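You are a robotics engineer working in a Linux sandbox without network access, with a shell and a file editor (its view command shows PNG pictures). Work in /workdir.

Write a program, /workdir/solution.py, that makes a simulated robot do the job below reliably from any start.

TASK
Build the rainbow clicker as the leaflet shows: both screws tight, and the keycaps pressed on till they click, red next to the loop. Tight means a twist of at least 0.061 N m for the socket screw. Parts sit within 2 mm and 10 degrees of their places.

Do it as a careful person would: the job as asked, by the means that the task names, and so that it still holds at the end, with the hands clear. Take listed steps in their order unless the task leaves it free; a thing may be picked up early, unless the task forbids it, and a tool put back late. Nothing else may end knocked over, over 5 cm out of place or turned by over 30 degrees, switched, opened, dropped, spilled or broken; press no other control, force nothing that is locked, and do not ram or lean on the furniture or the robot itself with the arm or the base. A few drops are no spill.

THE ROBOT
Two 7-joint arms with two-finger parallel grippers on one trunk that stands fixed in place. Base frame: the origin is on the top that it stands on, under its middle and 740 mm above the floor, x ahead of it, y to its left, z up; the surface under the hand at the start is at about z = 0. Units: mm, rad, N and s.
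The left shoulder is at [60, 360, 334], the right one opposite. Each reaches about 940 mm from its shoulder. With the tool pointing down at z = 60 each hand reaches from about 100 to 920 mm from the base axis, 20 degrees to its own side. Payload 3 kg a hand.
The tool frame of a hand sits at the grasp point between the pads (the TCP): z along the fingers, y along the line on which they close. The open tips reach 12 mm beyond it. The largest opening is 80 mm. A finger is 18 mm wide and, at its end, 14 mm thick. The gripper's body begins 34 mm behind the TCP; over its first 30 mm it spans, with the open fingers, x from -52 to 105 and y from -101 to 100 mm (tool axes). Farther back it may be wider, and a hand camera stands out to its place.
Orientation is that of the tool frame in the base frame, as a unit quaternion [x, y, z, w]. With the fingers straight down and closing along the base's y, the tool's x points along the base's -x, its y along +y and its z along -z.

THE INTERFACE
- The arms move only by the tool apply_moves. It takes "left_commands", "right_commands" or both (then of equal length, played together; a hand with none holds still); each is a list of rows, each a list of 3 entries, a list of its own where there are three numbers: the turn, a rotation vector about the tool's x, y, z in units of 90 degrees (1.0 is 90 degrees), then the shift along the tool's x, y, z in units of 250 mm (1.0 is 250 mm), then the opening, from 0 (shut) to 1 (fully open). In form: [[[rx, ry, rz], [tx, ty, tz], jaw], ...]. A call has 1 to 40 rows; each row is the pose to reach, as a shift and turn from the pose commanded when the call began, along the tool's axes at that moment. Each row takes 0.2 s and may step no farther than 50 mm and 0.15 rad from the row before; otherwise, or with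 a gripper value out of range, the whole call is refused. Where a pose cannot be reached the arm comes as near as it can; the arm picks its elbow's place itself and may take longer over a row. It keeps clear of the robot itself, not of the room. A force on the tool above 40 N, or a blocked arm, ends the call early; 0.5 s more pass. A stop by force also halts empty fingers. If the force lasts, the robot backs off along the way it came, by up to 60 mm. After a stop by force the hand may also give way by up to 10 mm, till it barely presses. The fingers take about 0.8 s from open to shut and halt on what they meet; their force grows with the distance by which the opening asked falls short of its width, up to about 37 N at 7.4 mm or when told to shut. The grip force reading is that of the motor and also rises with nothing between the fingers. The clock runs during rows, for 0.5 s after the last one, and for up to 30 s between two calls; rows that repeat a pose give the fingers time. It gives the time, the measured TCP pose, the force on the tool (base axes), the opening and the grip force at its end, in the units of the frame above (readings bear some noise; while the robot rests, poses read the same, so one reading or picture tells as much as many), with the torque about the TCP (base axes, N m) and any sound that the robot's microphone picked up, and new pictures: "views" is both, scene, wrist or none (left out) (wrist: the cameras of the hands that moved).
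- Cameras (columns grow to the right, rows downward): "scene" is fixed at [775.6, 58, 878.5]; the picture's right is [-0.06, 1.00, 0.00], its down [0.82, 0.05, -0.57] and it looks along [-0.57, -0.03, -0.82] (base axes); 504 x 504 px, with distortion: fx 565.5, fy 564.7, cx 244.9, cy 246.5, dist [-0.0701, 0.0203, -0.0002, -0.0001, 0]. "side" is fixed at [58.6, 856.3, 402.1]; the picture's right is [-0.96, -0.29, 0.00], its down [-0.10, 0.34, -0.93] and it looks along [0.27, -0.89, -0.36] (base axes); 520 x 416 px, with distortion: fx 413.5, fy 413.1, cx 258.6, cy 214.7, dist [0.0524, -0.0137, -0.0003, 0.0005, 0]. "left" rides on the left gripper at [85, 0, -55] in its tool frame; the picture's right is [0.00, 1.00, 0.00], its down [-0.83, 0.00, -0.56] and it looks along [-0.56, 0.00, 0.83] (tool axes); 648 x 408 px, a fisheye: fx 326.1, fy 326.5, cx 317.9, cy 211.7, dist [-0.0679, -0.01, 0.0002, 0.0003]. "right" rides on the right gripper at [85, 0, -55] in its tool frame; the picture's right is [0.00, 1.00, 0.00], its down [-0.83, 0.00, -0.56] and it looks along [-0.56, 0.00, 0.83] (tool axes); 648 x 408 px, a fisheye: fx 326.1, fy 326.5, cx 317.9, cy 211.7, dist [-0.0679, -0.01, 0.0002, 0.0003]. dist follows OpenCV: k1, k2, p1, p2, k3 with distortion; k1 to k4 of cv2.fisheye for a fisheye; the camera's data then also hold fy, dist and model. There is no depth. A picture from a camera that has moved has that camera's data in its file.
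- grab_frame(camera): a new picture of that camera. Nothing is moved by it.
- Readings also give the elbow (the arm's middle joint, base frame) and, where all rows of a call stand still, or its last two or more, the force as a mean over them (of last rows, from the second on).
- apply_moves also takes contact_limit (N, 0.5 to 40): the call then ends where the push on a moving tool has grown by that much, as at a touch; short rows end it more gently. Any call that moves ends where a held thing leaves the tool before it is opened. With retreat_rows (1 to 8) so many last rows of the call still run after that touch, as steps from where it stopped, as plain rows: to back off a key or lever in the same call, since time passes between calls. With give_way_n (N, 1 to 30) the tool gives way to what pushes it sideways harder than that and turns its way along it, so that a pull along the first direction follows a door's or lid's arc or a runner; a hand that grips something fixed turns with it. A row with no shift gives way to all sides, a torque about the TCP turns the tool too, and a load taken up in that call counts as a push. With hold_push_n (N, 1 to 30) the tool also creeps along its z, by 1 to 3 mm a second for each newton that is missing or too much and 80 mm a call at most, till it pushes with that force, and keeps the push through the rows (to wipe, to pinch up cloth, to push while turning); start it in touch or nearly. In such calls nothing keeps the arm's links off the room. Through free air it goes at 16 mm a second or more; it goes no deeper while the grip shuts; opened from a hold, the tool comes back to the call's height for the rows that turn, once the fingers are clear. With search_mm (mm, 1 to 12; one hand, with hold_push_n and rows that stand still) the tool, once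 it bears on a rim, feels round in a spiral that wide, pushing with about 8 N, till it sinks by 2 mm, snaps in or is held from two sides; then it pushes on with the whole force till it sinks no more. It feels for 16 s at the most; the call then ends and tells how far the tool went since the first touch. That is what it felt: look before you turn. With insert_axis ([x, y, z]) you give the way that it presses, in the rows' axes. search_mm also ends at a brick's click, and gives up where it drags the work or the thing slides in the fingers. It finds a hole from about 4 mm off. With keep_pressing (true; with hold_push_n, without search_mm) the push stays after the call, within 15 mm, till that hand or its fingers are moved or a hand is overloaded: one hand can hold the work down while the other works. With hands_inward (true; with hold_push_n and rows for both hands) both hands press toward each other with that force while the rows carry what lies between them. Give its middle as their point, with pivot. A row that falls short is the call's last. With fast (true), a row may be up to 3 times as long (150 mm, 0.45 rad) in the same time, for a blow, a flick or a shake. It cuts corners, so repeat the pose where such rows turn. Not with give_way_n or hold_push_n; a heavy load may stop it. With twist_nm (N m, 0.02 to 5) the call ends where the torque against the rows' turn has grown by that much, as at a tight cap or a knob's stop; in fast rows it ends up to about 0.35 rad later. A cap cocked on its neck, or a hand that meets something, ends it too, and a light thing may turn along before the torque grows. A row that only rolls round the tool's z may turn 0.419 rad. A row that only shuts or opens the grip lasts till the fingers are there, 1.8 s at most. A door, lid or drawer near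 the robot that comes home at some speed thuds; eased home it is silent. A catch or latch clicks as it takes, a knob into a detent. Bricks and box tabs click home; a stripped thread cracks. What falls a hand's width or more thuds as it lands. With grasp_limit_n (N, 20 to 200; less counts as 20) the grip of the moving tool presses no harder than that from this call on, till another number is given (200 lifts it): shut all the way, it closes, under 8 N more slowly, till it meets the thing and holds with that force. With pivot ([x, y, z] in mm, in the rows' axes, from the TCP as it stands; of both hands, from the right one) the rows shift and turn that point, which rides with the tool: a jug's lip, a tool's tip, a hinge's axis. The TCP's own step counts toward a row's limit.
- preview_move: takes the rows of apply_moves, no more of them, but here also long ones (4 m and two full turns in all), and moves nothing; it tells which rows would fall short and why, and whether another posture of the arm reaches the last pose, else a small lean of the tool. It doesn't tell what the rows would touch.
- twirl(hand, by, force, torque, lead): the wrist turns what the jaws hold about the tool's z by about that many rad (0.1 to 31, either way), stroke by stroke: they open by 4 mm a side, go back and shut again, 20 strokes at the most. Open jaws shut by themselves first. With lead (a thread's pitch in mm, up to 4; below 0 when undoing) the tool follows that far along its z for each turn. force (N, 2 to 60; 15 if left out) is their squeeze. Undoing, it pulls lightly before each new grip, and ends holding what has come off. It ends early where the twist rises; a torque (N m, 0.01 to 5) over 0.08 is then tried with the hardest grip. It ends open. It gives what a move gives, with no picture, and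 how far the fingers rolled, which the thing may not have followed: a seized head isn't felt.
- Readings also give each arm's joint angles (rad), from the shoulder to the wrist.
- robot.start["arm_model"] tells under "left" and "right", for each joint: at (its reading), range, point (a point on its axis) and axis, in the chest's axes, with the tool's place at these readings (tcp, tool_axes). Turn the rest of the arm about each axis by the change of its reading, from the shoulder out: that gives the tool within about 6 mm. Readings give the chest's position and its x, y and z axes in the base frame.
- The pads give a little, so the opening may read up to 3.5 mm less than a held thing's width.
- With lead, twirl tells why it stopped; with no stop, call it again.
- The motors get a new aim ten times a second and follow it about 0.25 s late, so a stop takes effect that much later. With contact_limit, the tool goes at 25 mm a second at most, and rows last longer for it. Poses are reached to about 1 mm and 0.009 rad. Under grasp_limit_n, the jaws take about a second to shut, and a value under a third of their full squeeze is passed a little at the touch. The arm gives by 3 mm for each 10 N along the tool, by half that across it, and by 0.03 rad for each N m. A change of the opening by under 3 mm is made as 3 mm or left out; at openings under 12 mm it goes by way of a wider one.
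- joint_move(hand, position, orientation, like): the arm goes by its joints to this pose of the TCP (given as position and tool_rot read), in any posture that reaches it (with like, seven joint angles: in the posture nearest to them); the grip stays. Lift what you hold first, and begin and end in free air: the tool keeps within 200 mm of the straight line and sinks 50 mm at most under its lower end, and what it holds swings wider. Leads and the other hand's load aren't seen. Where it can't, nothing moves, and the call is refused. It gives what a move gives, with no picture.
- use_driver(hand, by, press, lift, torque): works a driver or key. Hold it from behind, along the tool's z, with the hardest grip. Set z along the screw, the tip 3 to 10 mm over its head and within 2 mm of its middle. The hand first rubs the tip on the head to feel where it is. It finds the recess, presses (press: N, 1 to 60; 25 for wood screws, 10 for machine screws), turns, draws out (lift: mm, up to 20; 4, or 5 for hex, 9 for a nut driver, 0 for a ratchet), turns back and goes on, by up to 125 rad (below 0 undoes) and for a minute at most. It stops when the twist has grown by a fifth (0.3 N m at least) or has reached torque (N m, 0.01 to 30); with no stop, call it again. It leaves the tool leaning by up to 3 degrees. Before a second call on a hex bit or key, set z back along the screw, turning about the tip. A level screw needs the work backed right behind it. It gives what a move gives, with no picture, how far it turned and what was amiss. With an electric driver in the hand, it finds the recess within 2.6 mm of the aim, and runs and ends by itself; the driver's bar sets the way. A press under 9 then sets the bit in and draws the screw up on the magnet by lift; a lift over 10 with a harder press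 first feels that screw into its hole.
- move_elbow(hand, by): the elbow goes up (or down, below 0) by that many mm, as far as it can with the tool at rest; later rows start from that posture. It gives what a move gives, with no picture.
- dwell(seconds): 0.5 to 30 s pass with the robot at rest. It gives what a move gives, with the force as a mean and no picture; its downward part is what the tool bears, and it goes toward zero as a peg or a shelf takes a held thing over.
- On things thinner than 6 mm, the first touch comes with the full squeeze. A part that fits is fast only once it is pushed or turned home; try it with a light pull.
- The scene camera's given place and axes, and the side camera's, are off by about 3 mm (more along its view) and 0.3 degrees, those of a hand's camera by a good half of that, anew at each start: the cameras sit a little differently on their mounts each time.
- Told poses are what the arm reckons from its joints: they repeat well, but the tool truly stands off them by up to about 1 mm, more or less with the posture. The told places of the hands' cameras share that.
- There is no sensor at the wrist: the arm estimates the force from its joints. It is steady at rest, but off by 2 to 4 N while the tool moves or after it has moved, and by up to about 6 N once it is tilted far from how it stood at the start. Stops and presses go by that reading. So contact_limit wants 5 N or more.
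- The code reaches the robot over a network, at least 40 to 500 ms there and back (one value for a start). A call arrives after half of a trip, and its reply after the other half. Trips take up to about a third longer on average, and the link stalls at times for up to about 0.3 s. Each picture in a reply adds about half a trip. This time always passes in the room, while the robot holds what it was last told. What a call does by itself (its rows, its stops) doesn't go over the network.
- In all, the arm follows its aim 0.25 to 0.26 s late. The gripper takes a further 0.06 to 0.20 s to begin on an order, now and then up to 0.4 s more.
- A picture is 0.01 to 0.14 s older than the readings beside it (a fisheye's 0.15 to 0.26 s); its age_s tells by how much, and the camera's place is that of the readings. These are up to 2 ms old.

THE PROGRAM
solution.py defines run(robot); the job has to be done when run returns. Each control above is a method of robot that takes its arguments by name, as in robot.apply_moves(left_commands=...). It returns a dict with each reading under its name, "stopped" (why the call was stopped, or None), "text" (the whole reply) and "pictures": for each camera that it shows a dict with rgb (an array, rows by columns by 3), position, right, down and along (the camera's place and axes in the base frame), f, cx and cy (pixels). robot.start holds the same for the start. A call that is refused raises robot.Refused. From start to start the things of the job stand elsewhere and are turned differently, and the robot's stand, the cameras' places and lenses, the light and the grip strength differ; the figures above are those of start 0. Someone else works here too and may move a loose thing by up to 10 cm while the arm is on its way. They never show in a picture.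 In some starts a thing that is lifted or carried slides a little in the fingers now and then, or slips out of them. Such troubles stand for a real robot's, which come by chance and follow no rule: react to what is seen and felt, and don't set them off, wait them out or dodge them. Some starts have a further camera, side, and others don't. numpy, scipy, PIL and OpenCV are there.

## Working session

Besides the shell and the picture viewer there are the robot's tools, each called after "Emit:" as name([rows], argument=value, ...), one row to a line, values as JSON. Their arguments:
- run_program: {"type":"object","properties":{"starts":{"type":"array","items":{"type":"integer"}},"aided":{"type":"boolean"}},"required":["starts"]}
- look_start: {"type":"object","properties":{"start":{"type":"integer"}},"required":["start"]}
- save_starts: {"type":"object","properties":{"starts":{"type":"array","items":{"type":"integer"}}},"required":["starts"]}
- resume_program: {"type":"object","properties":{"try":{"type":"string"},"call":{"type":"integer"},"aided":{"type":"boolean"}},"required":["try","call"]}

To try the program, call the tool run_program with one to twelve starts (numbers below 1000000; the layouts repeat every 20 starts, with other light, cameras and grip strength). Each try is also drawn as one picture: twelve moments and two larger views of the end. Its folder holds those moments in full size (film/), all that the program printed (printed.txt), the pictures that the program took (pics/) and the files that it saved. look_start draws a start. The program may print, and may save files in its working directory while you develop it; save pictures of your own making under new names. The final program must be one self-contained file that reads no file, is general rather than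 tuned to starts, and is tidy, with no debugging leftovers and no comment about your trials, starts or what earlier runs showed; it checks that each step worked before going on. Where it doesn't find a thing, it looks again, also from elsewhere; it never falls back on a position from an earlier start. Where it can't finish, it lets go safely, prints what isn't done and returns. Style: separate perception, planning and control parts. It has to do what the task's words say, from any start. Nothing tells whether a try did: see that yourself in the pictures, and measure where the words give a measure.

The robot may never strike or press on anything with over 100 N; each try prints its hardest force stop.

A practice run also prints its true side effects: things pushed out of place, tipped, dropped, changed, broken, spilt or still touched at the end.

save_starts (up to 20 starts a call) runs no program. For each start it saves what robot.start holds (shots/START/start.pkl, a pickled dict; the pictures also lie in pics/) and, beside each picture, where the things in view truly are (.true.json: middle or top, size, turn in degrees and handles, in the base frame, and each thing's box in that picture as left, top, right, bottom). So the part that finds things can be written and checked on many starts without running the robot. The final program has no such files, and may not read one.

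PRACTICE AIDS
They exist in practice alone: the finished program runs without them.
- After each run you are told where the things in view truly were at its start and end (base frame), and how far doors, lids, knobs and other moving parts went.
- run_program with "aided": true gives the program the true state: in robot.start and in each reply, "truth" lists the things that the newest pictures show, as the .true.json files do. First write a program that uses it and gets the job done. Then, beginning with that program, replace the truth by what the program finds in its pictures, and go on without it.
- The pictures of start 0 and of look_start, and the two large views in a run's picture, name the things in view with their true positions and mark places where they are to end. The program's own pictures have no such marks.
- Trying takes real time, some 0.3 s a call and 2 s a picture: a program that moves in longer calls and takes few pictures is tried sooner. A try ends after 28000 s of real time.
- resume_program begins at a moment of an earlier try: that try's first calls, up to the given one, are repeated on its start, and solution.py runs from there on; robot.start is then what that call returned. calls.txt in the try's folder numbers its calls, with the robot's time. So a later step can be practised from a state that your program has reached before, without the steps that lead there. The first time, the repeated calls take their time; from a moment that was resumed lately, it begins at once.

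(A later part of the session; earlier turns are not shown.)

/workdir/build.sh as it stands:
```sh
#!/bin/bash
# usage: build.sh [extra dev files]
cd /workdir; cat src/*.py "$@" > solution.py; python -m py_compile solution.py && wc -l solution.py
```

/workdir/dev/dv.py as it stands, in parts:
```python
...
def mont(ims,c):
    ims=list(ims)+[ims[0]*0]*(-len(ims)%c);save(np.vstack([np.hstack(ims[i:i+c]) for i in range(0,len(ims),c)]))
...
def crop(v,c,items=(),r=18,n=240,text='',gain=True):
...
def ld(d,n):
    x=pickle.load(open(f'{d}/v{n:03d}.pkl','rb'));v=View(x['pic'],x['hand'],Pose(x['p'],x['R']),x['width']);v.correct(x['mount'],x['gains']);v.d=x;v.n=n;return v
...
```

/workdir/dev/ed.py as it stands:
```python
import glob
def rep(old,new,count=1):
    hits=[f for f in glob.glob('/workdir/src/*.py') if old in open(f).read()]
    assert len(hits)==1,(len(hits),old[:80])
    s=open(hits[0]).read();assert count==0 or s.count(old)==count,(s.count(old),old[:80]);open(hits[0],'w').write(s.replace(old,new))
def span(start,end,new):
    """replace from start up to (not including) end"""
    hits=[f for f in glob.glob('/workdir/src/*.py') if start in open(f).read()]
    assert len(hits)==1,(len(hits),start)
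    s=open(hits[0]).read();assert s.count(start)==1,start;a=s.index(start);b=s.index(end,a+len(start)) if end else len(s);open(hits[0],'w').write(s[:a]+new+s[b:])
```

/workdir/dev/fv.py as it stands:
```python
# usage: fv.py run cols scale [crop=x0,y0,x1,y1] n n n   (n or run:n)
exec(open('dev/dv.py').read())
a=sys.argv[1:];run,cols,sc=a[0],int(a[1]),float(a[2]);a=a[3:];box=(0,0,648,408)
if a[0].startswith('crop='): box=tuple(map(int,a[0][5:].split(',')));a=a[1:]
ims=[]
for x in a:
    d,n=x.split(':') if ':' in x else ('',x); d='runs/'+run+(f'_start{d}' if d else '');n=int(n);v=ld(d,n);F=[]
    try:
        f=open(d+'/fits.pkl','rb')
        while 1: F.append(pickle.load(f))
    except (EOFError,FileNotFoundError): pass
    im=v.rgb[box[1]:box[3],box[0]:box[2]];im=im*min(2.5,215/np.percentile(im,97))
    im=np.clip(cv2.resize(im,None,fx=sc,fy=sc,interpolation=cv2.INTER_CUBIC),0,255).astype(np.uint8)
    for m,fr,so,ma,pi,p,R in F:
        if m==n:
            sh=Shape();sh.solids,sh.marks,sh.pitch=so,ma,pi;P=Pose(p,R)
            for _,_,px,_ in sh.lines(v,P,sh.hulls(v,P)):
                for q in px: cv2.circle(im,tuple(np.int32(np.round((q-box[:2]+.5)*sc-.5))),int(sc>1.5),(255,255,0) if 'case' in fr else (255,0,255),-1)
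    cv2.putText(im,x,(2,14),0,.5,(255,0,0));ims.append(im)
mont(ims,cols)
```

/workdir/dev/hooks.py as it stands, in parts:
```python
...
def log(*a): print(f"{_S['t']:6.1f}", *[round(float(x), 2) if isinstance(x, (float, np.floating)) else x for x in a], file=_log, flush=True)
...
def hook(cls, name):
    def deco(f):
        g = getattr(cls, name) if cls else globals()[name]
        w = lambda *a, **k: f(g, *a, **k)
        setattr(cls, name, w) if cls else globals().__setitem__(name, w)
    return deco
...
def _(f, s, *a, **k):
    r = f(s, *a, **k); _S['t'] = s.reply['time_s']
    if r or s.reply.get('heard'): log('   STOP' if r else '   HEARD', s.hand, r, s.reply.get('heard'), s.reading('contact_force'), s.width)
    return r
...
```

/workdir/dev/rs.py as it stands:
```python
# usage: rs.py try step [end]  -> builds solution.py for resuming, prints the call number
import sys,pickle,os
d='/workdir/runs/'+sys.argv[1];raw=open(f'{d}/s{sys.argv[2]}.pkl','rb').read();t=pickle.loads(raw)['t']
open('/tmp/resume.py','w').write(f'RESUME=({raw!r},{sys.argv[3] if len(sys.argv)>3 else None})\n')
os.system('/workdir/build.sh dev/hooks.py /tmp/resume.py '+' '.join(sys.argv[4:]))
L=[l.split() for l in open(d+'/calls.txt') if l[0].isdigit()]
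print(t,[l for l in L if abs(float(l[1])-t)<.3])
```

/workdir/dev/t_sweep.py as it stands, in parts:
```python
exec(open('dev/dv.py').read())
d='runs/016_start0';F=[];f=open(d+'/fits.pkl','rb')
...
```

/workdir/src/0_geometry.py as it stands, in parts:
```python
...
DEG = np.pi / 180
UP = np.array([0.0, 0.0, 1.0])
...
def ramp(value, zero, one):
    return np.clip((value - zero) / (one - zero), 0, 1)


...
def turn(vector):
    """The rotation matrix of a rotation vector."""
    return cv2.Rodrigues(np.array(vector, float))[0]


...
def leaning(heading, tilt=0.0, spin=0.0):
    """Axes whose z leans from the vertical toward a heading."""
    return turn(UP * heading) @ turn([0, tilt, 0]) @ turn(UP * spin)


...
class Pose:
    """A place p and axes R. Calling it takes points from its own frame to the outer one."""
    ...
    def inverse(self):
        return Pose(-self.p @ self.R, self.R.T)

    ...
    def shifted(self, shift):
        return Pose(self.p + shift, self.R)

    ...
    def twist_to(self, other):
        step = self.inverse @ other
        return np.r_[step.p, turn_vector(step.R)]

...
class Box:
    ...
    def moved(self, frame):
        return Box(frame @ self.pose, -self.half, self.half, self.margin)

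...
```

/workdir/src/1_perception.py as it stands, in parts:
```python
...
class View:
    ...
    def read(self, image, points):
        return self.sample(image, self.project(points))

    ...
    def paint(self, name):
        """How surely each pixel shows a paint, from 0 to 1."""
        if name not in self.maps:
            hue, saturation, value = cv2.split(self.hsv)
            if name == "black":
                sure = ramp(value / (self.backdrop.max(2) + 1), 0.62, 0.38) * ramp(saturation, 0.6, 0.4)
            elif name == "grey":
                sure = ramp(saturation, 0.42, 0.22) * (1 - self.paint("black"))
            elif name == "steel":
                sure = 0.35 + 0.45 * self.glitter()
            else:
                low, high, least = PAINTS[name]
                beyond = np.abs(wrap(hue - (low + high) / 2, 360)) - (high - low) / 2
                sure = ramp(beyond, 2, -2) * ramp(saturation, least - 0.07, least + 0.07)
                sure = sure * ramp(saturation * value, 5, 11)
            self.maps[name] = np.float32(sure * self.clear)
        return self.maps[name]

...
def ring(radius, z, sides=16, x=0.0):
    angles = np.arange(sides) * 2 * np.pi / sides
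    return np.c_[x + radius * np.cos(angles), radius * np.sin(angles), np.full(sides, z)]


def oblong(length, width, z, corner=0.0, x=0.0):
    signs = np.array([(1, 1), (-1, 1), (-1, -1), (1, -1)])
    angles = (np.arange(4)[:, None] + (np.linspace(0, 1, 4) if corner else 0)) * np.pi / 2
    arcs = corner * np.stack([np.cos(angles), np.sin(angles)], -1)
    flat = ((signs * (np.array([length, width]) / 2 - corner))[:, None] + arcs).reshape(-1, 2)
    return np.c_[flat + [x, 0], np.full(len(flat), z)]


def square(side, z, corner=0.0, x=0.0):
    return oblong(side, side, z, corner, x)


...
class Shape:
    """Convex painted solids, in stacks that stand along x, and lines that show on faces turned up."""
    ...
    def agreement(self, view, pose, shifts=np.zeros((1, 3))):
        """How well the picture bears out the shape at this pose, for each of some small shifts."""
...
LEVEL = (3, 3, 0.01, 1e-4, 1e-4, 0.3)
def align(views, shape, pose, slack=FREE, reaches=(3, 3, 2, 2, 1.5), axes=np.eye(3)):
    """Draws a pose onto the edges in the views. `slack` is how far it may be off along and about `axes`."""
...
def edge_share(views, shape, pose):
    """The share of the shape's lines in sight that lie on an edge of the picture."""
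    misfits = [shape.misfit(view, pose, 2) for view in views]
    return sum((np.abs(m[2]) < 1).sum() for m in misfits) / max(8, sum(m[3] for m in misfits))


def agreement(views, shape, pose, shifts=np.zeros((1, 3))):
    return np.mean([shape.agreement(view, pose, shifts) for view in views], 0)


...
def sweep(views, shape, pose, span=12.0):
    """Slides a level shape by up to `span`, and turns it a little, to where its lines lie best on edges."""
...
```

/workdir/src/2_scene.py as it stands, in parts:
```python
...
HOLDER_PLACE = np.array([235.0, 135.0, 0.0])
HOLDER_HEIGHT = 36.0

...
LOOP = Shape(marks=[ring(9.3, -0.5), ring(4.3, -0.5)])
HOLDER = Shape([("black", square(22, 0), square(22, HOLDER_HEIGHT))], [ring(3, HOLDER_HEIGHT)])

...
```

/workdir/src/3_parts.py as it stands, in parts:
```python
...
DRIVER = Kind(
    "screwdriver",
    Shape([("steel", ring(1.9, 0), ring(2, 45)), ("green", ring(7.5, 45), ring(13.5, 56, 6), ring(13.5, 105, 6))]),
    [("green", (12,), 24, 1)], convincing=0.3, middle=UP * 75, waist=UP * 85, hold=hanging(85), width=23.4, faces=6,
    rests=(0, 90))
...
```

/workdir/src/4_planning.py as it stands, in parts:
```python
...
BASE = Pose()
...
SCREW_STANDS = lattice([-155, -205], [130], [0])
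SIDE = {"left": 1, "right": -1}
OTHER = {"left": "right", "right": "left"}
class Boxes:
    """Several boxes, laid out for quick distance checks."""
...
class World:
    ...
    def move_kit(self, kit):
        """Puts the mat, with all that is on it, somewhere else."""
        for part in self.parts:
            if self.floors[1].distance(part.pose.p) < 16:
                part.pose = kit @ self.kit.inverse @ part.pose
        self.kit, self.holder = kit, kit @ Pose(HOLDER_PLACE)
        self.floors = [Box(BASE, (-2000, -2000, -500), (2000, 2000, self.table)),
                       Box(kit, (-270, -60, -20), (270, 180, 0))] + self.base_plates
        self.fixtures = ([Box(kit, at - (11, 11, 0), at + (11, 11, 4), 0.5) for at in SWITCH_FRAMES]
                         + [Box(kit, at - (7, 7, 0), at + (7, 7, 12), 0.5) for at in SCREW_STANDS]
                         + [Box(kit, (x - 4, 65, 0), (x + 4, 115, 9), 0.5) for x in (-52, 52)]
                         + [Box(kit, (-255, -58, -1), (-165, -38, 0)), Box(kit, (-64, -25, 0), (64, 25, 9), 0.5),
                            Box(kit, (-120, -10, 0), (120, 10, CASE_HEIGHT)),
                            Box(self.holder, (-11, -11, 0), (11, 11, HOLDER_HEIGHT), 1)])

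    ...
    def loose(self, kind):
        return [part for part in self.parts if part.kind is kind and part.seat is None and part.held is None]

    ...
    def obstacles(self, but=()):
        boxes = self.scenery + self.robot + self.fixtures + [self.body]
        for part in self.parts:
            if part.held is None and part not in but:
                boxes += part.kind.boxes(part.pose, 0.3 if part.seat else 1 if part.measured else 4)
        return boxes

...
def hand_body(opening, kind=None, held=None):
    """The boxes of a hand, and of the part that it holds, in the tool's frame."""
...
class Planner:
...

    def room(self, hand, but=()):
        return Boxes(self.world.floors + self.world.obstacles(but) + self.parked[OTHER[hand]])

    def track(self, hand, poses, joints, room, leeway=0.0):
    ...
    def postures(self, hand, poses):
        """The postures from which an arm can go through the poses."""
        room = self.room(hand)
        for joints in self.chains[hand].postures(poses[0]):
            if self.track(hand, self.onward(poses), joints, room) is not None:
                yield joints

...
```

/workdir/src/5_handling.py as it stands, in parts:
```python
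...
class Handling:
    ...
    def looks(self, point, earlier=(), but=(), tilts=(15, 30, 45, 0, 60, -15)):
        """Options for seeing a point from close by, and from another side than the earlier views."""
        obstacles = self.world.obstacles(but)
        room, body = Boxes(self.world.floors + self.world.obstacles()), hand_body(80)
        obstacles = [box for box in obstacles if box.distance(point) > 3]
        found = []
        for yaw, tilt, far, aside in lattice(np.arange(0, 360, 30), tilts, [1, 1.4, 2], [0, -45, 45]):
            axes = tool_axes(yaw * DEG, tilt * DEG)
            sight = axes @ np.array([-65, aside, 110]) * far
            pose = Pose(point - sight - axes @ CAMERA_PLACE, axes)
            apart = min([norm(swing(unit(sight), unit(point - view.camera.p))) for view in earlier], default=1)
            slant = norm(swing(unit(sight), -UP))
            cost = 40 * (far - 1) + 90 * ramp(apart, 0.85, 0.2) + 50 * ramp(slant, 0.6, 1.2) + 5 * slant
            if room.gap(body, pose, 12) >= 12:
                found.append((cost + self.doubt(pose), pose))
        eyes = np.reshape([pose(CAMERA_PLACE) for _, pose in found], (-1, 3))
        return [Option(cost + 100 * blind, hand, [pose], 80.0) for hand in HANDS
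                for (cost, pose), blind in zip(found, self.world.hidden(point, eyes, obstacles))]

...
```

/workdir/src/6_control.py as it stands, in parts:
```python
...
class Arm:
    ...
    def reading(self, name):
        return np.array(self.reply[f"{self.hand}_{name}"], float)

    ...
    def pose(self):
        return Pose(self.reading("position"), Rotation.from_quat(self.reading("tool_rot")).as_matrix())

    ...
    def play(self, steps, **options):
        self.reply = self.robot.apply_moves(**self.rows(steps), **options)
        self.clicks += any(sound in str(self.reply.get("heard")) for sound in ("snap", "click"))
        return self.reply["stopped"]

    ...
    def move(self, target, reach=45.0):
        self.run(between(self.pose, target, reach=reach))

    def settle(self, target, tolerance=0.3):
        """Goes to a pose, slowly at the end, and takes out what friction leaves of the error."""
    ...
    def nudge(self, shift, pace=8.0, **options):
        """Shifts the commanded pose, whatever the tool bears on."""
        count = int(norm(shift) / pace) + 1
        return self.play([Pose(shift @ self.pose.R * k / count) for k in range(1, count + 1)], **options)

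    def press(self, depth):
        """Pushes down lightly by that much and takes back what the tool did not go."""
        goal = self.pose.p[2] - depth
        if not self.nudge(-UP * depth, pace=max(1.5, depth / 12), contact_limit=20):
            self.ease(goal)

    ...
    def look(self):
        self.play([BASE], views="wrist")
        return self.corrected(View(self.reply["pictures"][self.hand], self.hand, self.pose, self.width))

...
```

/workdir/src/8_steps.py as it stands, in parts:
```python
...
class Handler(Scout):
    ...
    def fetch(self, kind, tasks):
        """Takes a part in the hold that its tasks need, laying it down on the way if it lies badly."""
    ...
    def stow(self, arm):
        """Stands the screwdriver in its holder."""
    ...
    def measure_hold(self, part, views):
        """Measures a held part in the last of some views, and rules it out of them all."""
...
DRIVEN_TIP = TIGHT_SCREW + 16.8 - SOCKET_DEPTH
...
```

View /workdir/pics/a.png

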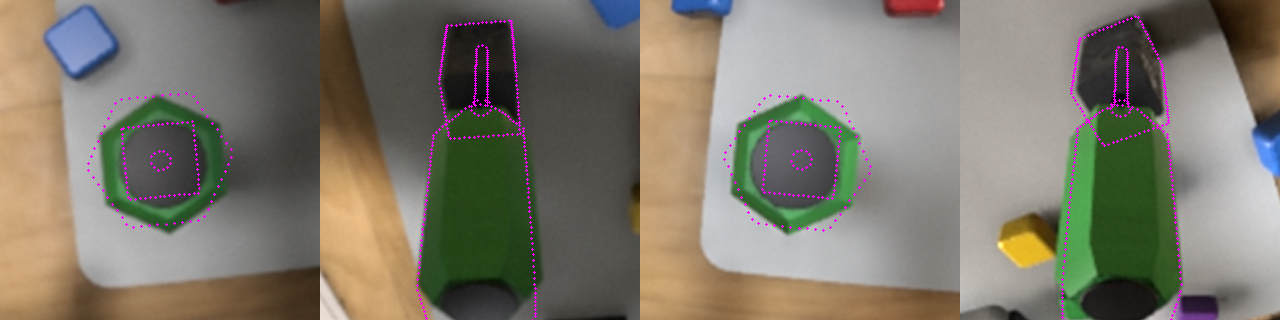

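```bash
cd /workdir && cat > /tmp/t.py <<'EOF'
exec(open('dev/dv.py').read())
ims=[]
S=Shape([("steel", ring(1.9, 0), ring(2, 45)), ("green", ring(8, 45,6), ring(13.8, 54, 6), ring(13.8, 98, 6), ring(10, 103, 6)),("steel",ring(8.2,103),ring(8.2,105))])
for s,ns in ((3,(80,81)),(4,(77,78))):
    V=[ld(f'runs/020_start{s}',n) for n in ns];P0=Pose(*V[0].d['kit'])@Pose(HOLDER_PLACE,leaning(np.pi/2))
    P=align(V,S,P0,LEVEL);print(P0.twist_to(P))
    for v in V:
        print(agreement([v],S,P),edge_share([v],S,P))
        ims.append(crop(v,P([0,0,75]),[(S,P)],r=40,n=320))
mont(ims,4)
EOF
python /tmp/t.py; sed -n '/STEP 10/,$p' runs/020_start4/log.txt | grep -A3 -m2 STOP | sed 's/(the readings.*measured one//' | cut -c1-200; sed -n '/STEP 6/,/STEP 7/p' runs/020_start4/log.txt | cut -c1-150 | sed -n 5,10p;  sed -n '/STEP 4/,/STEP 5/p' runs/020_start4/log.txt | cut -c1-150 | tail -7; grep -A2 "to park" runs/020_start4/log.txt
```

```text
[ 0.28  0.45 -0.   -0.    0.    0.05]
[0.53] 0.43820224719101125
[0.43] 0.4158415841584158
[ 0.56 -0.43  0.    0.   -0.   -0.  ]
[0.68] 0.9775280898876404
[0.5] 0.4213197969543147
 734.9    STOP right stopped in row 15 (right hand): the force on the tool passed its limit at 124 N  None [0.  0.7 4.8] 80.1
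 734.9 SETBACK the right arm was stopped: stopped in row 15 (right hand): the force on the tool passed its limit at 124 N  v96
 739.1    STOP right stopped in row 1 (right hand): the force on the tool passed its limit at 688 N  None [0.6 0.5 0.8] 80.1
 739.1 SETBACK the right arm was stopped: stopped in row 1 (right hand): the force on the tool passed its limit at 688 N  v96
 743.0    STOP right stopped in row 1 (right hand): the force on the tool passed its limit at 861 N  None [0.3 1.2 3.4] 80.1
 743.0 SETBACK the right arm was stopped: stopped in row 1 (right hand): the force on the tool passed its limit at 861 N  v96
 373.9    posture left True [ 0.33 -0.79 -0.62  2.38 -0.43  1.47 -0.09] [-0.51 -0.61 -0.    2.4  -0.    1.35 -0.51] [-0.52 -0.61  0.    2.4   0.    1.
 373.9    preview no right [239.93 311.28  10.8 ] y-95.4 t180.0 : row 11, 12 (row 11: the arm would meet the robot's body; short by 43.0 mm and 0.07 r
 373.9    preview no right [239.93 311.28  10.8 ] y84.6 t180.0 : row 17, 18 (row 17: the arm would meet the robot's body; short by 47.0 mm and 0.227 r
 381.8   take take the switch right c11 [239.93 311.28  10.8 ] y-5.4 t180.0 [ 0.8  1.   0.6  1.5 -0.7  0.8 -1.4] cpu4.8
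 382.6     pick v45 d [ 1.27  0.14 -0.  ] [ 0.   0.  -2.2] ag0.60 es0.80 TRUE [-1.2  0.7  0.3] y173.0 t0
 389.8     grip 12.6 [-0.2  0.2 -0.6] 42.5
 283.0     measure_hold v36 d [0.21 0.15 0.  ] [-0. -0.  0.] ag0.42 es0.65 TRUE [-0.2  0.9 -1.3] y-96.0 t0
 283.0     measure_case v36 d [-0.03  0.08  0.  ] [0. 0. 0.] ag0.81 es0.77 
 287.6     press 5.4 went 0.6 to 35.9 [-1.3  0.3  5. ] 12.6
 292.5     press 5.7 went 5.5 to 31.3 [-1.2  0.9  1.8] 12.6
 294.3     press 2.2 went 0.1 to 31.2 [-1.1  0.5  5.4] 12.6
 298.6     sits v37 d [0.33 0.19 0.  ] [-0.   0.   0.1] ag0.49 es0.79 
 298.6 STEP 5 insert_switch 39.0 real 302
 298.6 SETBACK found no way to park v37
 306.4    posture right True [-1.36  0.7   2.32  2.74 -0.59  1.02 -0.03] [-0.51 -0.61  0.    2.4   0.    1.35 -0.51] [-0.52 -0.61  0.    2.4   0.    1.35 -0.51]
 310.5   take see the switch left c1 [483.06 135.22  56.35] y150.0 t165.0 [-0.   0.5  0.5  2.2 -0.4  0.8  0.2] cpu0.1
```

View /workdir/pics/a.png

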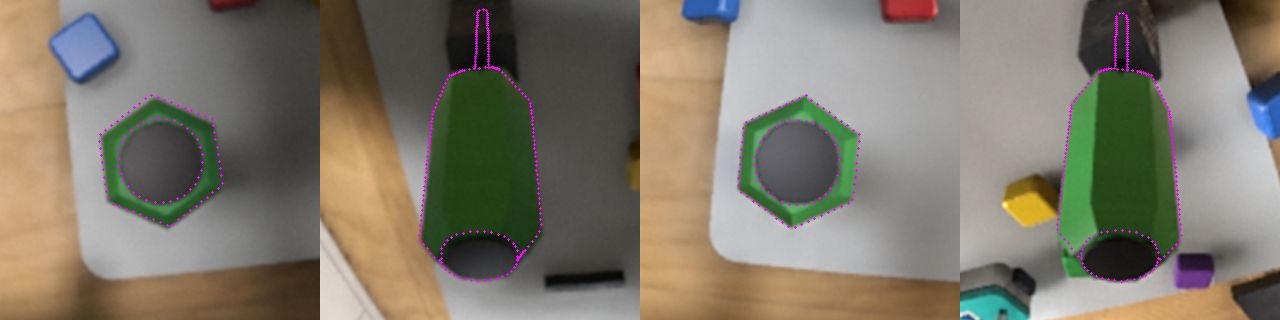

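```bash
cd /workdir && cat > /tmp/e.py <<'EOF'
exec(open('dev/ed.py').read())
span('''    Shape([("steel", ring(1.9, 0)''','''    [("green", (12,)''','''    Shape([("plain", ring(1.9, 0), ring(2, 45)), ("plain", ring(8.2, 103), ring(8.2, 105)),
           ("green", ring(8, 45, 6), ring(13.8, 54, 6), ring(13.8, 97, 6), ring(10, 103, 6))]),
''')
rep("width=23.4, faces=6","width=24, faces=6")
rep('''            elif name == "grey":
                sure = ramp(saturation, 0.42, 0.22) * (1 - self.paint("black"))
''','''            elif name == "plain":
                sure = ramp(saturation, 0.42, 0.22)
            elif name == "grey":
                sure = self.paint("plain") * (1 - self.paint("black"))
''')
rep("kit, kit @ Pose(HOLDER_PLACE)","kit, kit @ Pose(HOLDER_PLACE, leaning(np.pi / 2))")
rep('''        boxes = self.scenery + self.robot + self.fixtures + [self.body]
''','''        """Boxes round all that stands on the table. A screwdriver not seen elsewhere is taken to be at home."""
        boxes = self.scenery + self.robot + self.fixtures + [self.body]
        if not any(part.kind is DRIVER and (part.held or part.measured) for part in [*self.parts, *but]):
            boxes += DRIVER.boxes(self.holder, 4)
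''')
rep('''    def room(self, hand, but=()):
        return Boxes(self.world.floors + self.world.obstacles(but) + self.parked[OTHER[hand]])
''','''    def room(self, hand, but=(), litter=0.0):
        """What is in a hand's way, with the floors raised by the height of `litter` that nobody has seen."""
        floors = [box.moved(Pose(UP * litter)) for box in self.world.floors]
        return Boxes(floors + self.world.obstacles(but) + self.parked[OTHER[hand]])
''')
rep('''        room = self.room(hand)
        gaps = [room.gap''','''        room = self.room(hand, litter=LITTER)
        gaps = [room.gap''')
rep('''SIDE = {"left": 1''','''LITTER = 14.0
SIDE = {"left": 1''')
rep('''        room, body = Boxes(self.world.floors + self.world.obstacles()), hand_body(80)
''','''        floors = [box.moved(Pose(UP * LITTER)) for box in self.world.floors]
        room, body = Boxes(floors + self.world.obstacles()), hand_body(80)
''')
EOF
python /tmp/e.py; cat > /tmp/x.py <<'EOF'
@hook(Job,'steps')
def _(f,s):
    r=f(s);s.world.move_kit(s.world.kit);s.world.loose(DRIVER)[0].pose=s.world.holder;return r
EOF
python dev/rs.py 020_start3 10 None /tmp/x.py
```

```text
2273 solution.py
690.9 [['464', '690.9', 's', 'apply_moves']]
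```

Emit:
resume_program(try="020_start3", call=464, aided=true)

```text
start 3: the program ran to its end; ended at 1489 s after 615 calls; force stops 1, the hardest at 46 N; side effects: clicker driver is still touched; picture: runs/021_start3/film.png
truly, at the start (base frame, mm): key switch middle [270.0, 170.0, 13.0], turned 34.0 degrees; key switch middle [237.0, 123.0, 13.0], turned -41.0 degrees; key switch middle [166.0, 235.0, 5.0], turned 146.0 degrees; key switch middle [444.0, -240.0, 13.0], turned -31.0 degrees; key switch middle [341.0, 130.0, 13.0], turned -85.0 degrees; key switch middle [198.0, 56.0, 5.0], turned -11.0 degrees; top plate middle [374.0, -89.0, 16.0], turned -84.0 degrees; keycap middle [369.0, -290.0, 10.0], turned -74.0 degrees; keycap middle [292.0, -372.0, 9.0], turned -139.0 degrees; keycap middle [364.0, -246.0, 10.0], turned -81.0 degrees; keycap middle [302.0, -224.0, 10.0], turned -88.0 degrees; keycap middle [397.0, -348.0, 10.0], turned -55.0 degrees; keycap middle [239.0, -326.0, 8.0], turned 82.0 degrees; socket screw middle [457.0, 137.0, -1.0], turned 136.0 degrees; socket screw middle [417.0, 27.0, 7.0], turned -107.0 degrees; hex screwdriver middle [442.0, -318.0, 56.0], turned -84.0 degrees
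truly, at the end (base frame, mm): key switch middle [286.0, -110.0, 24.0], turned 95.0 degrees; key switch middle [283.0, -84.0, 24.0], turned -174.0 degrees; key switch middle [291.0, -162.0, 24.0], turned -84.0 degrees; key switch middle [278.0, -32.0, 24.0], turned 6.0 degrees; key switch middle [281.0, -58.0, 24.0], turned -174.0 degrees; key switch middle [288.0, -136.0, 24.0], turned -175.0 degrees; top plate middle [284.0, -97.0, 24.0], turned -84.0 degrees; keycap middle [369.0, -290.0, 10.0], turned -74.0 degrees; keycap middle [292.0, -373.0, 9.0], turned -140.0 degrees; keycap middle [365.0, -245.0, 10.0], turned -81.0 degrees; keycap middle [302.0, -224.0, 10.0], turned -88.0 degrees; keycap middle [398.0, -348.0, 10.0], turned -55.0 degrees; keycap middle [238.0, -327.0, 7.0], turned 89.0 degrees; socket screw middle [377.0, 7.0, 7.0], turned -57.0 degrees; socket screw middle [367.0, 26.0, 7.0], turned -33.0 degrees; hex screwdriver middle [442.0, -322.0, 109.0], turned 5.0 degrees
Gave up: the screwdriver has slid in the fingers. Not done: tightening screw 1, tightening screw 2, putting the screwdriver back, pressing on the red keycap, pressing on the orange keycap, pressing on the yellow keycap, pressing on the green keycap, pressing on the blue keycap, pressing on the purple keycap.
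The hands are not clear: the screwdriver does not go in.
```

```bash
cd /workdir && sed 's/(the readings.*measured one//' runs/021_start3/log.txt | grep -v "preview no\|take see" | cut -c1-170 | head -46; python dev/fv.py 021_start3 3 2.5 crop=235,160,405,400 3 4 5
```

```text
 692.8 STEP 10 tighten -94.0 real 540
 700.8    posture left True [ 0.48 -0.87 -0.72  2.37 -0.53  1.51  0.  ] [-0.51 -0.61  0.    2.4   0.    1.35 -0.51] [-0.51 -0.61 -0.    2.4   0.    1.35 -0.51]
 709.2   take take the screwdriver right c0 [ 442.31 -318.32   89.28] y-53.8 t180.0 [-0.1 -0.1  0.3  2.8  0.   0.4 -2.1] cpu0.0
 710.0     pick v2 d [-0.32  0.01 -0.  ] [-0.   0.  -4.8] ag0.55 es0.52 TRUE [-0.1  0.1 -0.8] y-84.0 t0
 717.7     grip 26.9 [-0.8  0.2 -0.5] 41.5
 723.4   take bring the screwdriver to its place right c0 [276.25  -3.84 114.7 ] y150.0 t180.0 [ 0.3  0.   0.7  2.7 -0.   0.5 -2.6] cpu0.2
 724.2     measure_hold v3 d [-0.26 -0.1  -0.01] [-1.  -0.4  0. ] ag0.84 es0.82 TRUE [ 1.   0.3 -0.5] y5.0 t0
 724.2     measure_case v3 d [ 0.16 -0.43 -0.  ] [0.  0.  0.1] ag0.67 es0.70 
 734.8     spin [-94.1   0.3  11.4] [-1.4  0.4  0.5] -> [-94.1  -0.1  11. ] [-0.6  0.5  0.8] tw 0.01 0.02 by 4.19
 748.5     spin [-94.7  -0.5   8.5] [0.  0.6 0.9] -> [-94.1   0.1   8.9] [-2.4  0.3 -1.1] tw 0.04 0.19 by 4.19
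 760.3     spin [-94.3   0.    6.8] [0.4 0.4 0.8] -> [-94.3   0.2   6.8] [-1.   0.7 -0.4] tw 0.26 0.09 by 4.18
 770.6     spin [-94.5  -0.    6. ] [-1.   0.1  1.4] -> [-94.2   0.5   5.9] [-0.8  0.4  0.3] tw 0.07 0.02 by 4.19
 783.0     spin [-94.   -0.1   6.9] [-2.4  1.3  0. ] -> [-93.9  -0.1   6.3] [-0.4  0.  -1.6] tw 0.14 0.08 by 4.19
 793.9     spin [-93.4  -0.1   5.7] [-0.2 -0.1  0.8] -> [-94.3  -0.3   5.7] [-1.   1.8 -0.2] tw 0.2 0.25 by 4.19
 803.9     spin [-94.3   0.7   7.3] [-1.8 -0.8  3.1] -> [-94.5  -0.1   6.1] [0.8 0.  0.5] tw 0.13 0.14 by 4.19
 815.4     spin [-94.2   0.5   6.3] [-0.6  1.2  0.1] -> [-94.2  -0.    6. ] [0.1 0.3 0. ] tw 0.09 0.15 by 4.18
 819.3 SETBACK the screw does not turn v3
 822.6   take bring the screwdriver to its place right c0 [274.54  -3.38 114.7 ] y180.0 t179.0 [ 0.8  0.   0.3  2.7 -0.   0.5 -3.2] cpu0.1
 823.4     measure_hold v4 d [ 0.43 -0.1  -0.01] [-0.2  0.   0. ] ag0.82 es0.72 TRUE [ 0.6  0.7 -0.1] y37.0 t1
 823.4     measure_case v4 d [-0.29  0.21 -0.  ] [-0.   0.  -0.2] ag0.56 es0.70 
 832.0     spin [-94.3   0.2  11.3] [-0.1  0.1  0.1] -> [-94.6  -0.3  11.1] [-1.7  0.3 -1.5] tw 0.03 0.12 by 4.18
 843.2     spin [-93.8   1.1   8.7] [-0.5  1.   0.1] -> [-93.9   0.3   8.6] [-0.9 -0.1 -1.9] tw 0.08 0.18 by 4.18
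 856.8     spin [-94.2  -0.1   6.4] [-0.7  0.1  0.8] -> [-94.3   0.    5.8] [-1.1 -0.4 -0.8] tw 0.16 0.01 by 4.18
 871.8     spin [-94.7  -0.2   6.8] [-0.5  0.9  0.7] -> [-94.4  -0.2   6.4] [-0.3  0.4 -0.7] tw 0.0 0.18 by 4.18
 886.8     spin [-93.6   0.1   5.7] [-0.4  0.1  0.8] -> [-93.8   0.1   5.9] [-1.1 -0.4 -1.6] tw 0.0 -0.01 by 4.18
 901.9     spin [-93.7  -0.1   5.5] [-0.6  1.   0. ] -> [-94.   -0.1   5.8] [-0.2 -0.3 -0.4] tw 0.03 0.08 by 4.18
 915.5     spin [-94.5   0.7   6.8] [-0.1  1.4  1.4] -> [-94.3   0.2   6.5] [-0.3 -0.4 -0.9] tw 0.16 0.14 by 4.18
 919.5 SETBACK the screw does not turn v4
 923.8    STOP right stopped in row 10 (right hand): the held thing left the tool; the commanded pose is now the measured one None [-2.6  2.9 -0.2] 0.0
 923.8 SETBACK the right arm was stopped: stopped in row 10 (right hand): the held thing left the tool; the commanded pose is now the measured one v4
 940.1   fit screwdriver [7, 8] [ 392.63 -162.22   18.08] y127.3 t90.0 s0.60 True TRUE [-2.2 -0.5 -2.1] y-151.0 t90
 940.1 SETBACK found no way to take the screwdriver v8
 943.4   take get at the screwdriver right c108 [ 435.97 -236.08   21.23] y-59.6 t151.0 [-0.4  0.3  0.6  2.6  0.6  0.6 -2.5] cpu0.2
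 944.2     pick v9 d [-0.82 -0.73  0.  ] [-0. -0.  0.] ag-0.08 es0.19 TRUE [-1.2 -0.9 -2.1] y-151.0 t90
 944.2 SETBACK the screwdriver is no longer where it was v9
 952.2 SETBACK found no way to take the screwdriver v11
 956.7   take get at the screwdriver right c128 [ 436.99 -237.92   24.76] y134.9 t136.0 [-0.   0.4  0.1  2.4  0.6  1.   0.4] cpu0.2
 957.5     pick v12 d [ 0.19 -0.14 -0.  ] [ 1.  0. -0.] ag0.80 es0.66 TRUE [-1.3  0.9 -2.1] y-151.0 t90
 963.3     grip 25.7 [ 0.7 -0.2 -1.2] 41.1
 976.5   take the holder right c91 [ 445.19 -312.17   91.05] y65.5 t134.0 [ 0.   0.2  0.3  2.4 -0.6  1.3 -3.5] cpu0.1
 977.3     measure_hold v13 d [-0.15  0.51  0.15] [-0.1 -0.2 -0.1] ag0.60 es0.43 TRUE [-1.3 -2.3 -5.1] y159.0 t1
 977.3     stow v13 d [ 0.09  0.86 -0.  ] [-0.   0.   3.8] ag0.04 es0.49 
 984.4    STOP right stopped in row 5 (right hand): the force on the tool changed by as much as was asked; the commanded pose now lies on the row's line, as far along as 
 984.4     press 6.2 went 0.1 to 124.72 [0.5 1.7 0.8] 25.5
 992.2     press 6.3 went 0.4 to 124.52 [ 1.   2.1 11.4] 25.5
 996.9     press 5.5 went 0.7 to 123.42 [ 1.9  0.5 12.7] 25.3
```

View /workdir/pics/a.png

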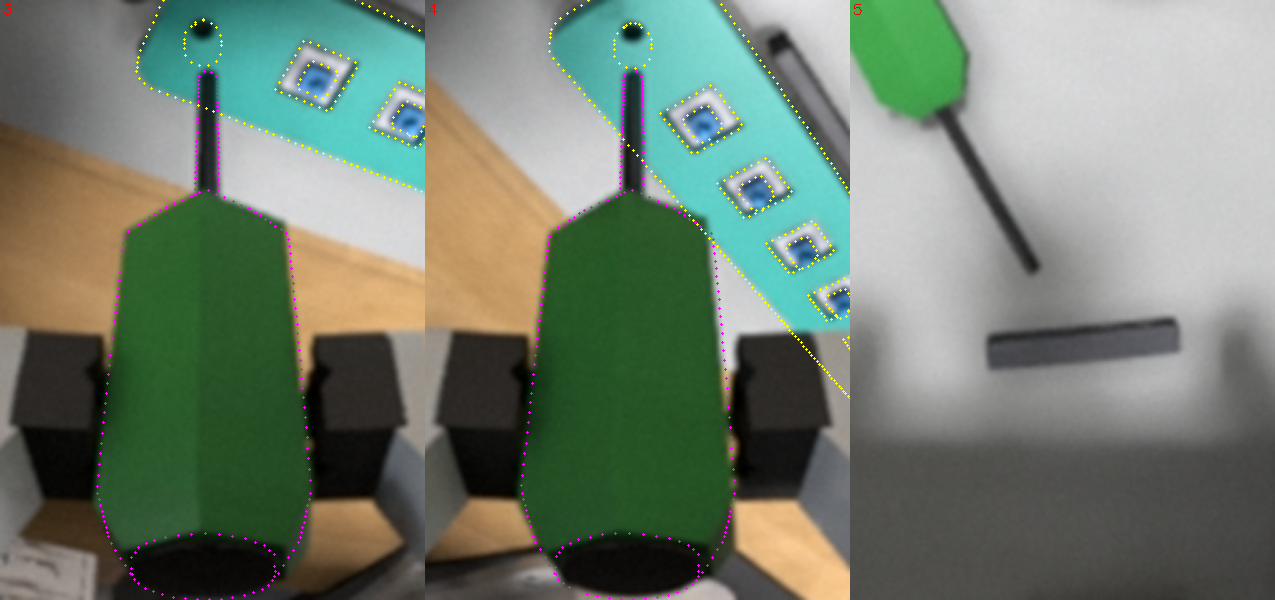

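```bash
cd /workdir && sed 's/(the readings.*measured one//' runs/021_start3/log.txt | grep  "measure_hold\|SETB\|stow" | cut -c1-150 | sed -n 9,24p; cat > /tmp/t.py <<'EOF'
exec(open('dev/dv.py').read())
ims=[]
for n in (3,4,13,14,15,16):
    v=ld('runs/021_start3',n);P0=v.tool@Pose(*v.d['held'][1:]);S=DRIVER.shape
    P=P0
    for r in ((10,8,6,4),(3,3,2,2,1.5)): P=align([v],S,P,(8,1,8,.01,.1,.01),r,axes=v.tool.R)
    t=[x for x in v.d['truth'] if 'driver' in x['name']][0]
    print(n,P.p-P0.p,agreement([v],S,P),edge_share([v],S,P),t['centre']-P([0,0,52.5]),t['tilt'],P.tilt/DEG,(v.tool.p-P.p)[2]+36)
    ims.append(crop(v,P([0,0,55]),[(S,P)],r=55,n=400))
mont(ims[:1]+ims[2:4],3)
EOF
python /tmp/t.py
```

```text
 977.3     measure_hold v13 d [-0.15  0.51  0.15] [-0.1 -0.2 -0.1] ag0.60 es0.43 TRUE [-1.3 -2.3 -5.1] y159.0 t1
 977.3     stow v13 d [ 0.09  0.86 -0.  ] [-0.   0.   3.8] ag0.04 es0.49 
1026.5 SETBACK the screwdriver does not go in v13
1033.2     measure_hold v14 d [ 1.03  0.36 -1.08] [-0.1  2.8 -0.1] ag0.78 es0.65 TRUE [-0.1 -1.1 -1.7] y-173.0 t2
1120.2 SETBACK the screw does not turn v14
1127.3     measure_hold v15 d [ 0.41 -1.48 -0.44] [0.9 0.5 1. ] ag0.79 es0.69 TRUE [ 0.1 -0.5 -0.7] y106.0 t1
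1127.3     stow v15 d [ 1.91 -0.78 -0.  ] [-0.  -0.  -0.5] ag0.24 es0.52 
1176.1 SETBACK the screwdriver does not go in v15
1184.7     measure_hold v16 d [-0.01  0.57  0.05] [-0.3  0.2 -0.4] ag0.66 es0.65 TRUE [-0.4  0.3 -0.3] y-13.0 t1
1184.7     stow v16 d [-0.06  0.63 -0.  ] [0.  0.  1.5] ag0.08 es0.46 
1237.0 SETBACK the screwdriver does not go in v16
1247.9     measure_hold v17 d [-0.95 -1.18  1.07] [ 0.3 -0.1  0.3] ag0.59 es0.38 TRUE [ 0.  -0.4  1.1] y-173.0 t5
1247.9     stow v17 d [ 0.75  0.55 -0.  ] [-0.  -0.  -3.6] ag-0.02 es0.44 
1295.9 SETBACK the screwdriver does not go in v17
1306.8     measure_hold v18 d [-0.76  0.2   0.88] [ 0.   0.8 -0. ] ag0.01 es0.15 TRUE [ 1.2 -0.4  0.8] y5.0 t3
1306.8 SETBACK the screwdriver has slid in the fingers v18
3 [-0.26 -0.28 -0.62] [0.84] 0.8108108108108109 [1.49 0.56 0.15] 0 1.5522490815518104 122.2345930622837
4 [ 0.22  0.01 -1.28] [0.83] 0.7919463087248322 [1.36 1.62 1.2 ] 1 1.0523917908185962 122.88921435280594
13 [-0.93 -0.47 -3.2 ] [0.78] 0.6644736842105263 [-0.82 -0.8  -1.7 ] 1 1.1059470362186905 125.99300236425027
14 [-0.4   0.98 -1.88] [0.84] 0.7207792207792207 [-0.13 -0.67 -0.84] 2 2.9901054717195104 124.49015118689974
15 [ 2.39 -1.38 -0.44] [0.8] 0.695364238410596 [-0.46 -0.55 -0.63] 1 2.361210776678415 123.82106348709175
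16 [ 0.22 -0.99  0.18] [0.67] 0.6621621621621622 [-0.08  0.74 -0.44] 1 1.0996128491827917 123.55511950131573
```

View /workdir/pics/a.png

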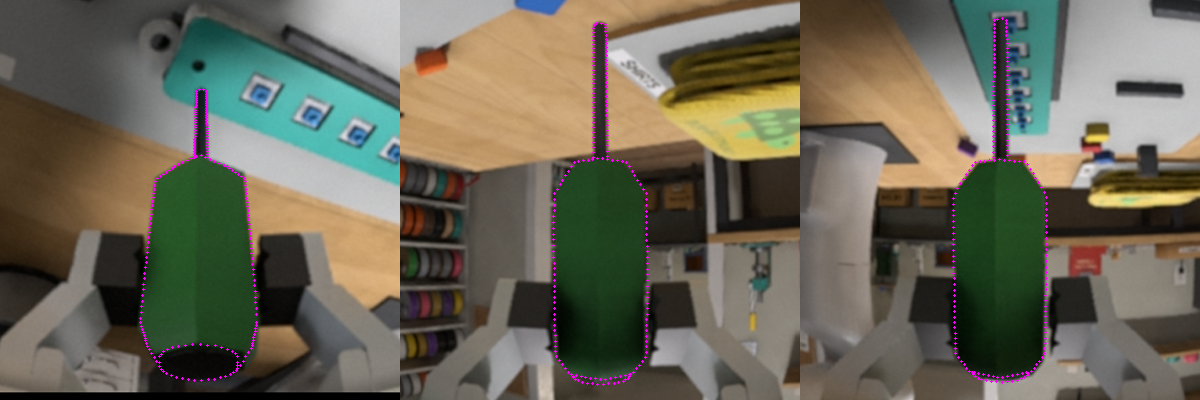

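```bash
cd /workdir && grep -A8 "stow v15" runs/021_start3/log.txt | cut -c1-100;  cat > /tmp/t.py <<'EOF'
exec(open('dev/dv.py').read())
ims=[]
for n in (13,15,16,6,5):
    v=ld('runs/021_start3',n);H=Pose(*v.d['kit'])@Pose(HOLDER_PLACE);print(H.p)
    ims.append(crop(v,H([0,0,28]),[(HOLDER,H)],r=30,n=256))
mont(ims,5)
EOF
python /tmp/t.py
```

```text
1127.3     stow v15 d [ 1.91 -0.78 -0.  ] [-0.  -0.  -0.5] ag0.24 es0.52 
1134.7     press 5.13 went 2.5 to 122.42 [-0.6  0.4  0.9] 25.2
1141.5     press 5.33 went 2.8 to 122.32 [-0.8  0.7  3.4] 25.2
1149.0     press 5.93 went 3.4 to 122.32 [-0.8  2.5  3.6] 25.0
1153.2     press 5.43 went 3.0 to 122.22 [0.6 1.3 0.7] 25.0
1161.0     press 5.63 went 3.2 to 122.22 [1.4 1.7 3.8] 25.0
1166.2     press 5.23 went 2.8 to 122.22 [-0.9  1.6  4. ] 25.0
1173.8     press 5.73 went 3.4 to 122.12 [ 0.5 -1.5  3.2] 24.7
1175.3    STOP right stopped in row 4 (right hand): the force on the tool changed by as much as was 
[ 442.33 -318.46    4.28]
[ 438.51 -317.13    4.28]
[ 438.51 -317.13    4.28]
[ 442.33 -318.46    4.28]
[ 442.33 -318.46    4.28]
```

View /workdir/pics/a.png

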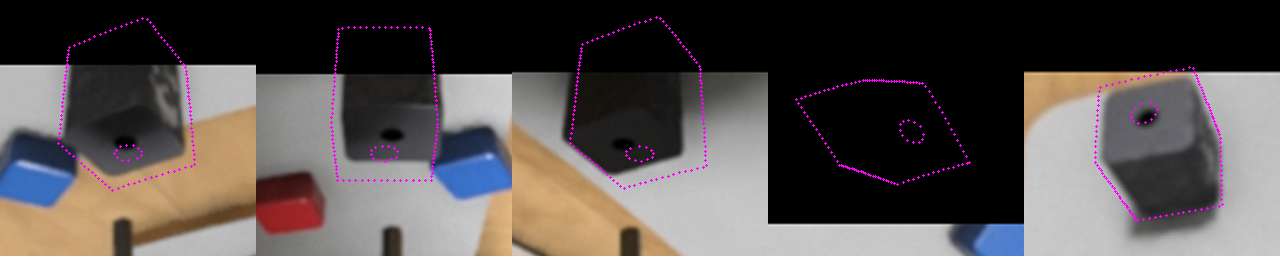

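```bash
cd /workdir && cat > /tmp/e.py <<'EOF'
exec(open('dev/ed.py').read())
rep('''("green", ring(8, 45, 6), ring(13.8, 54, 6), ring(13.8, 97, 6), ring(10, 103, 6))]),''','''("green", hexagon(8, 45), hexagon(13.8, 54), hexagon(13.8, 97), hexagon(10, 103))]),''')
rep('''def oblong(''','''def hexagon(radius, z):
    return ring(radius, z, 6)[:, [1, 0, 2]]


def oblong(''')
rep("Pose(HOLDER_PLACE, leaning(np.pi / 2))","Pose(HOLDER_PLACE)")
rep("HOLDER_HEIGHT = 36.0","HOLDER_HEIGHT = 34.0")
rep('''HOLDER = Shape([("black", square(22, 0), square(22, HOLDER_HEIGHT))], [ring(3, HOLDER_HEIGHT)])''','''HOLDER = Shape([("black", square(22, 0, 3), square(22, HOLDER_HEIGHT, 3))], [ring(2.3, HOLDER_HEIGHT)], pitch=1)''')
EOF
python /tmp/e.py; cat > /tmp/x.py <<'EOF'
@hook(Job,'steps')
def _(f,s):
    def exp():
        arm=s.fetch(DRIVER,partial(s.handling.strokes,[94,0,DRIVEN_TIP]));d=arm.load
        home=arm.pose.shifted(UP*(s.world.kit.p[2]-(arm.pose@d.held).p[2]))
        v=arm.look();s.measure_hold(d,[v]);H=align([v],HOLDER,sweep([v],HOLDER,s.world.holder,4.5),LEVEL)
        log('tip-bore',((arm.pose@d.held).p-H.p)@arm.pose.R,'H',H.p,s.world.holder.p)
        for yaw in (1,-1):
            arm.move(Pose(home.p+UP*50,turn(UP*yaw)@home.R));v=arm.look();s.measure_hold(d,[v]);H=align([v],HOLDER,sweep([v],HOLDER,s.world.holder,4.5),LEVEL);log('H',H.p)
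        for o in ((0,0),(.6,0),(-.6,0),(1.1,0),(-1.1,0),(0,1.1),(0,-1.1),(1.6,0)):
            t=home@Pose([*o,-36]);arm.settle(t,.2);log('off',home.inverse(arm.pose.p),home.twist_to(arm.pose)[3:]*85);arm.press(5.5);arm.nudge(UP*(home.p[2]+37-arm.pose.p[2]))
        for o in ((2.5,0),(-1.5,2),(0,-3)):
            t=home@Pose([*o,-35]);arm.settle(t,.4)
            arm.play([BASE]*3,search_mm=5,hold_push_n=6);log('search',o,home.inverse(arm.pose.p),arm.reading('contact_force'),arm.reply['text'][-330:].replace('\n',' '))
            arm.nudge(UP*(home.p[2]+46-arm.pose.p[2]));v=arm.look();s.measure_hold(d,[v])
        s.stow(arm)
    return [('t',s.learn_table),('e',exp)]
EOF
./build.sh dev/hooks.py /tmp/x.py
```

```text
2290 solution.py
```

Emit:
run_program(starts=[4], aided=true)

```text
start 4: the program ran to its end; ended at 279 s after 180 calls; force stops 0; side effects: none; picture: runs/022_start4/film.png
truly, at the start (base frame, mm): key switch middle [240.0, 237.0, 1.0], turned 133.0 degrees; key switch middle [193.0, 62.0, 1.0], turned 33.0 degrees; key switch middle [349.0, 229.0, 1.0], turned -126.0 degrees; key switch middle [428.0, -57.0, 9.0], turned 13.0 degrees; key switch middle [455.0, 152.0, 9.0], turned -108.0 degrees; key switch middle [240.0, 312.0, 1.0], turned 173.0 degrees; top plate middle [350.0, -62.0, 11.0], turned -96.0 degrees; keycap middle [305.0, -258.0, 6.0], turned -86.0 degrees; keycap middle [93.0, -168.0, -2.0], turned -97.0 degrees; keycap middle [310.0, -213.0, 6.0], turned -93.0 degrees; keycap middle [255.0, -208.0, 6.0], turned -114.0 degrees; keycap middle [304.0, -336.0, 3.0], turned 168.0 degrees; keycap middle [211.0, -255.0, 6.0], turned 148.0 degrees; socket screw middle [422.0, 142.0, 3.0], turned -160.0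 degrees; socket screw middle [436.0, 27.0, 3.0], turned -94.0 degrees; hex screwdriver middle [371.0, -300.0, 52.0], turned -96.0 degrees
truly, at the end (base frame, mm): key switch middle [240.0, 237.0, 1.0], turned 133.0 degrees; key switch middle [193.0, 62.0, 1.0], turned 33.0 degrees; key switch middle [349.0, 229.0, 1.0], turned -126.0 degrees; key switch middle [426.0, -54.0, 9.0], turned 13.0 degrees; key switch middle [454.0, 155.0, 9.0], turned -108.0 degrees; key switch middle [240.0, 312.0, 1.0], turned 173.0 degrees; top plate middle [348.0, -58.0, 11.0], turned -96.0 degrees; keycap middle [302.0, -254.0, 6.0], turned -86.0 degrees; keycap middle [93.0, -168.0, -2.0], turned -97.0 degrees; keycap middle [307.0, -209.0, 6.0], turned -93.0 degrees; keycap middle [252.0, -203.0, 6.0], turned -114.0 degrees; keycap middle [301.0, -337.0, 1.0], turned 173.0 degrees; keycap middle [207.0, -251.0, 6.0], turned 147.0 degrees; socket screw middle [421.0, 146.0, 3.0], turned -161.0 degrees; socket screw middle [434.0, 30.0, 3.0], turned -94.0 degrees; folded yellow t-shirt middle [421.0, -513.0, 30.0], turned -95.0 degrees
The clicker is built.
```

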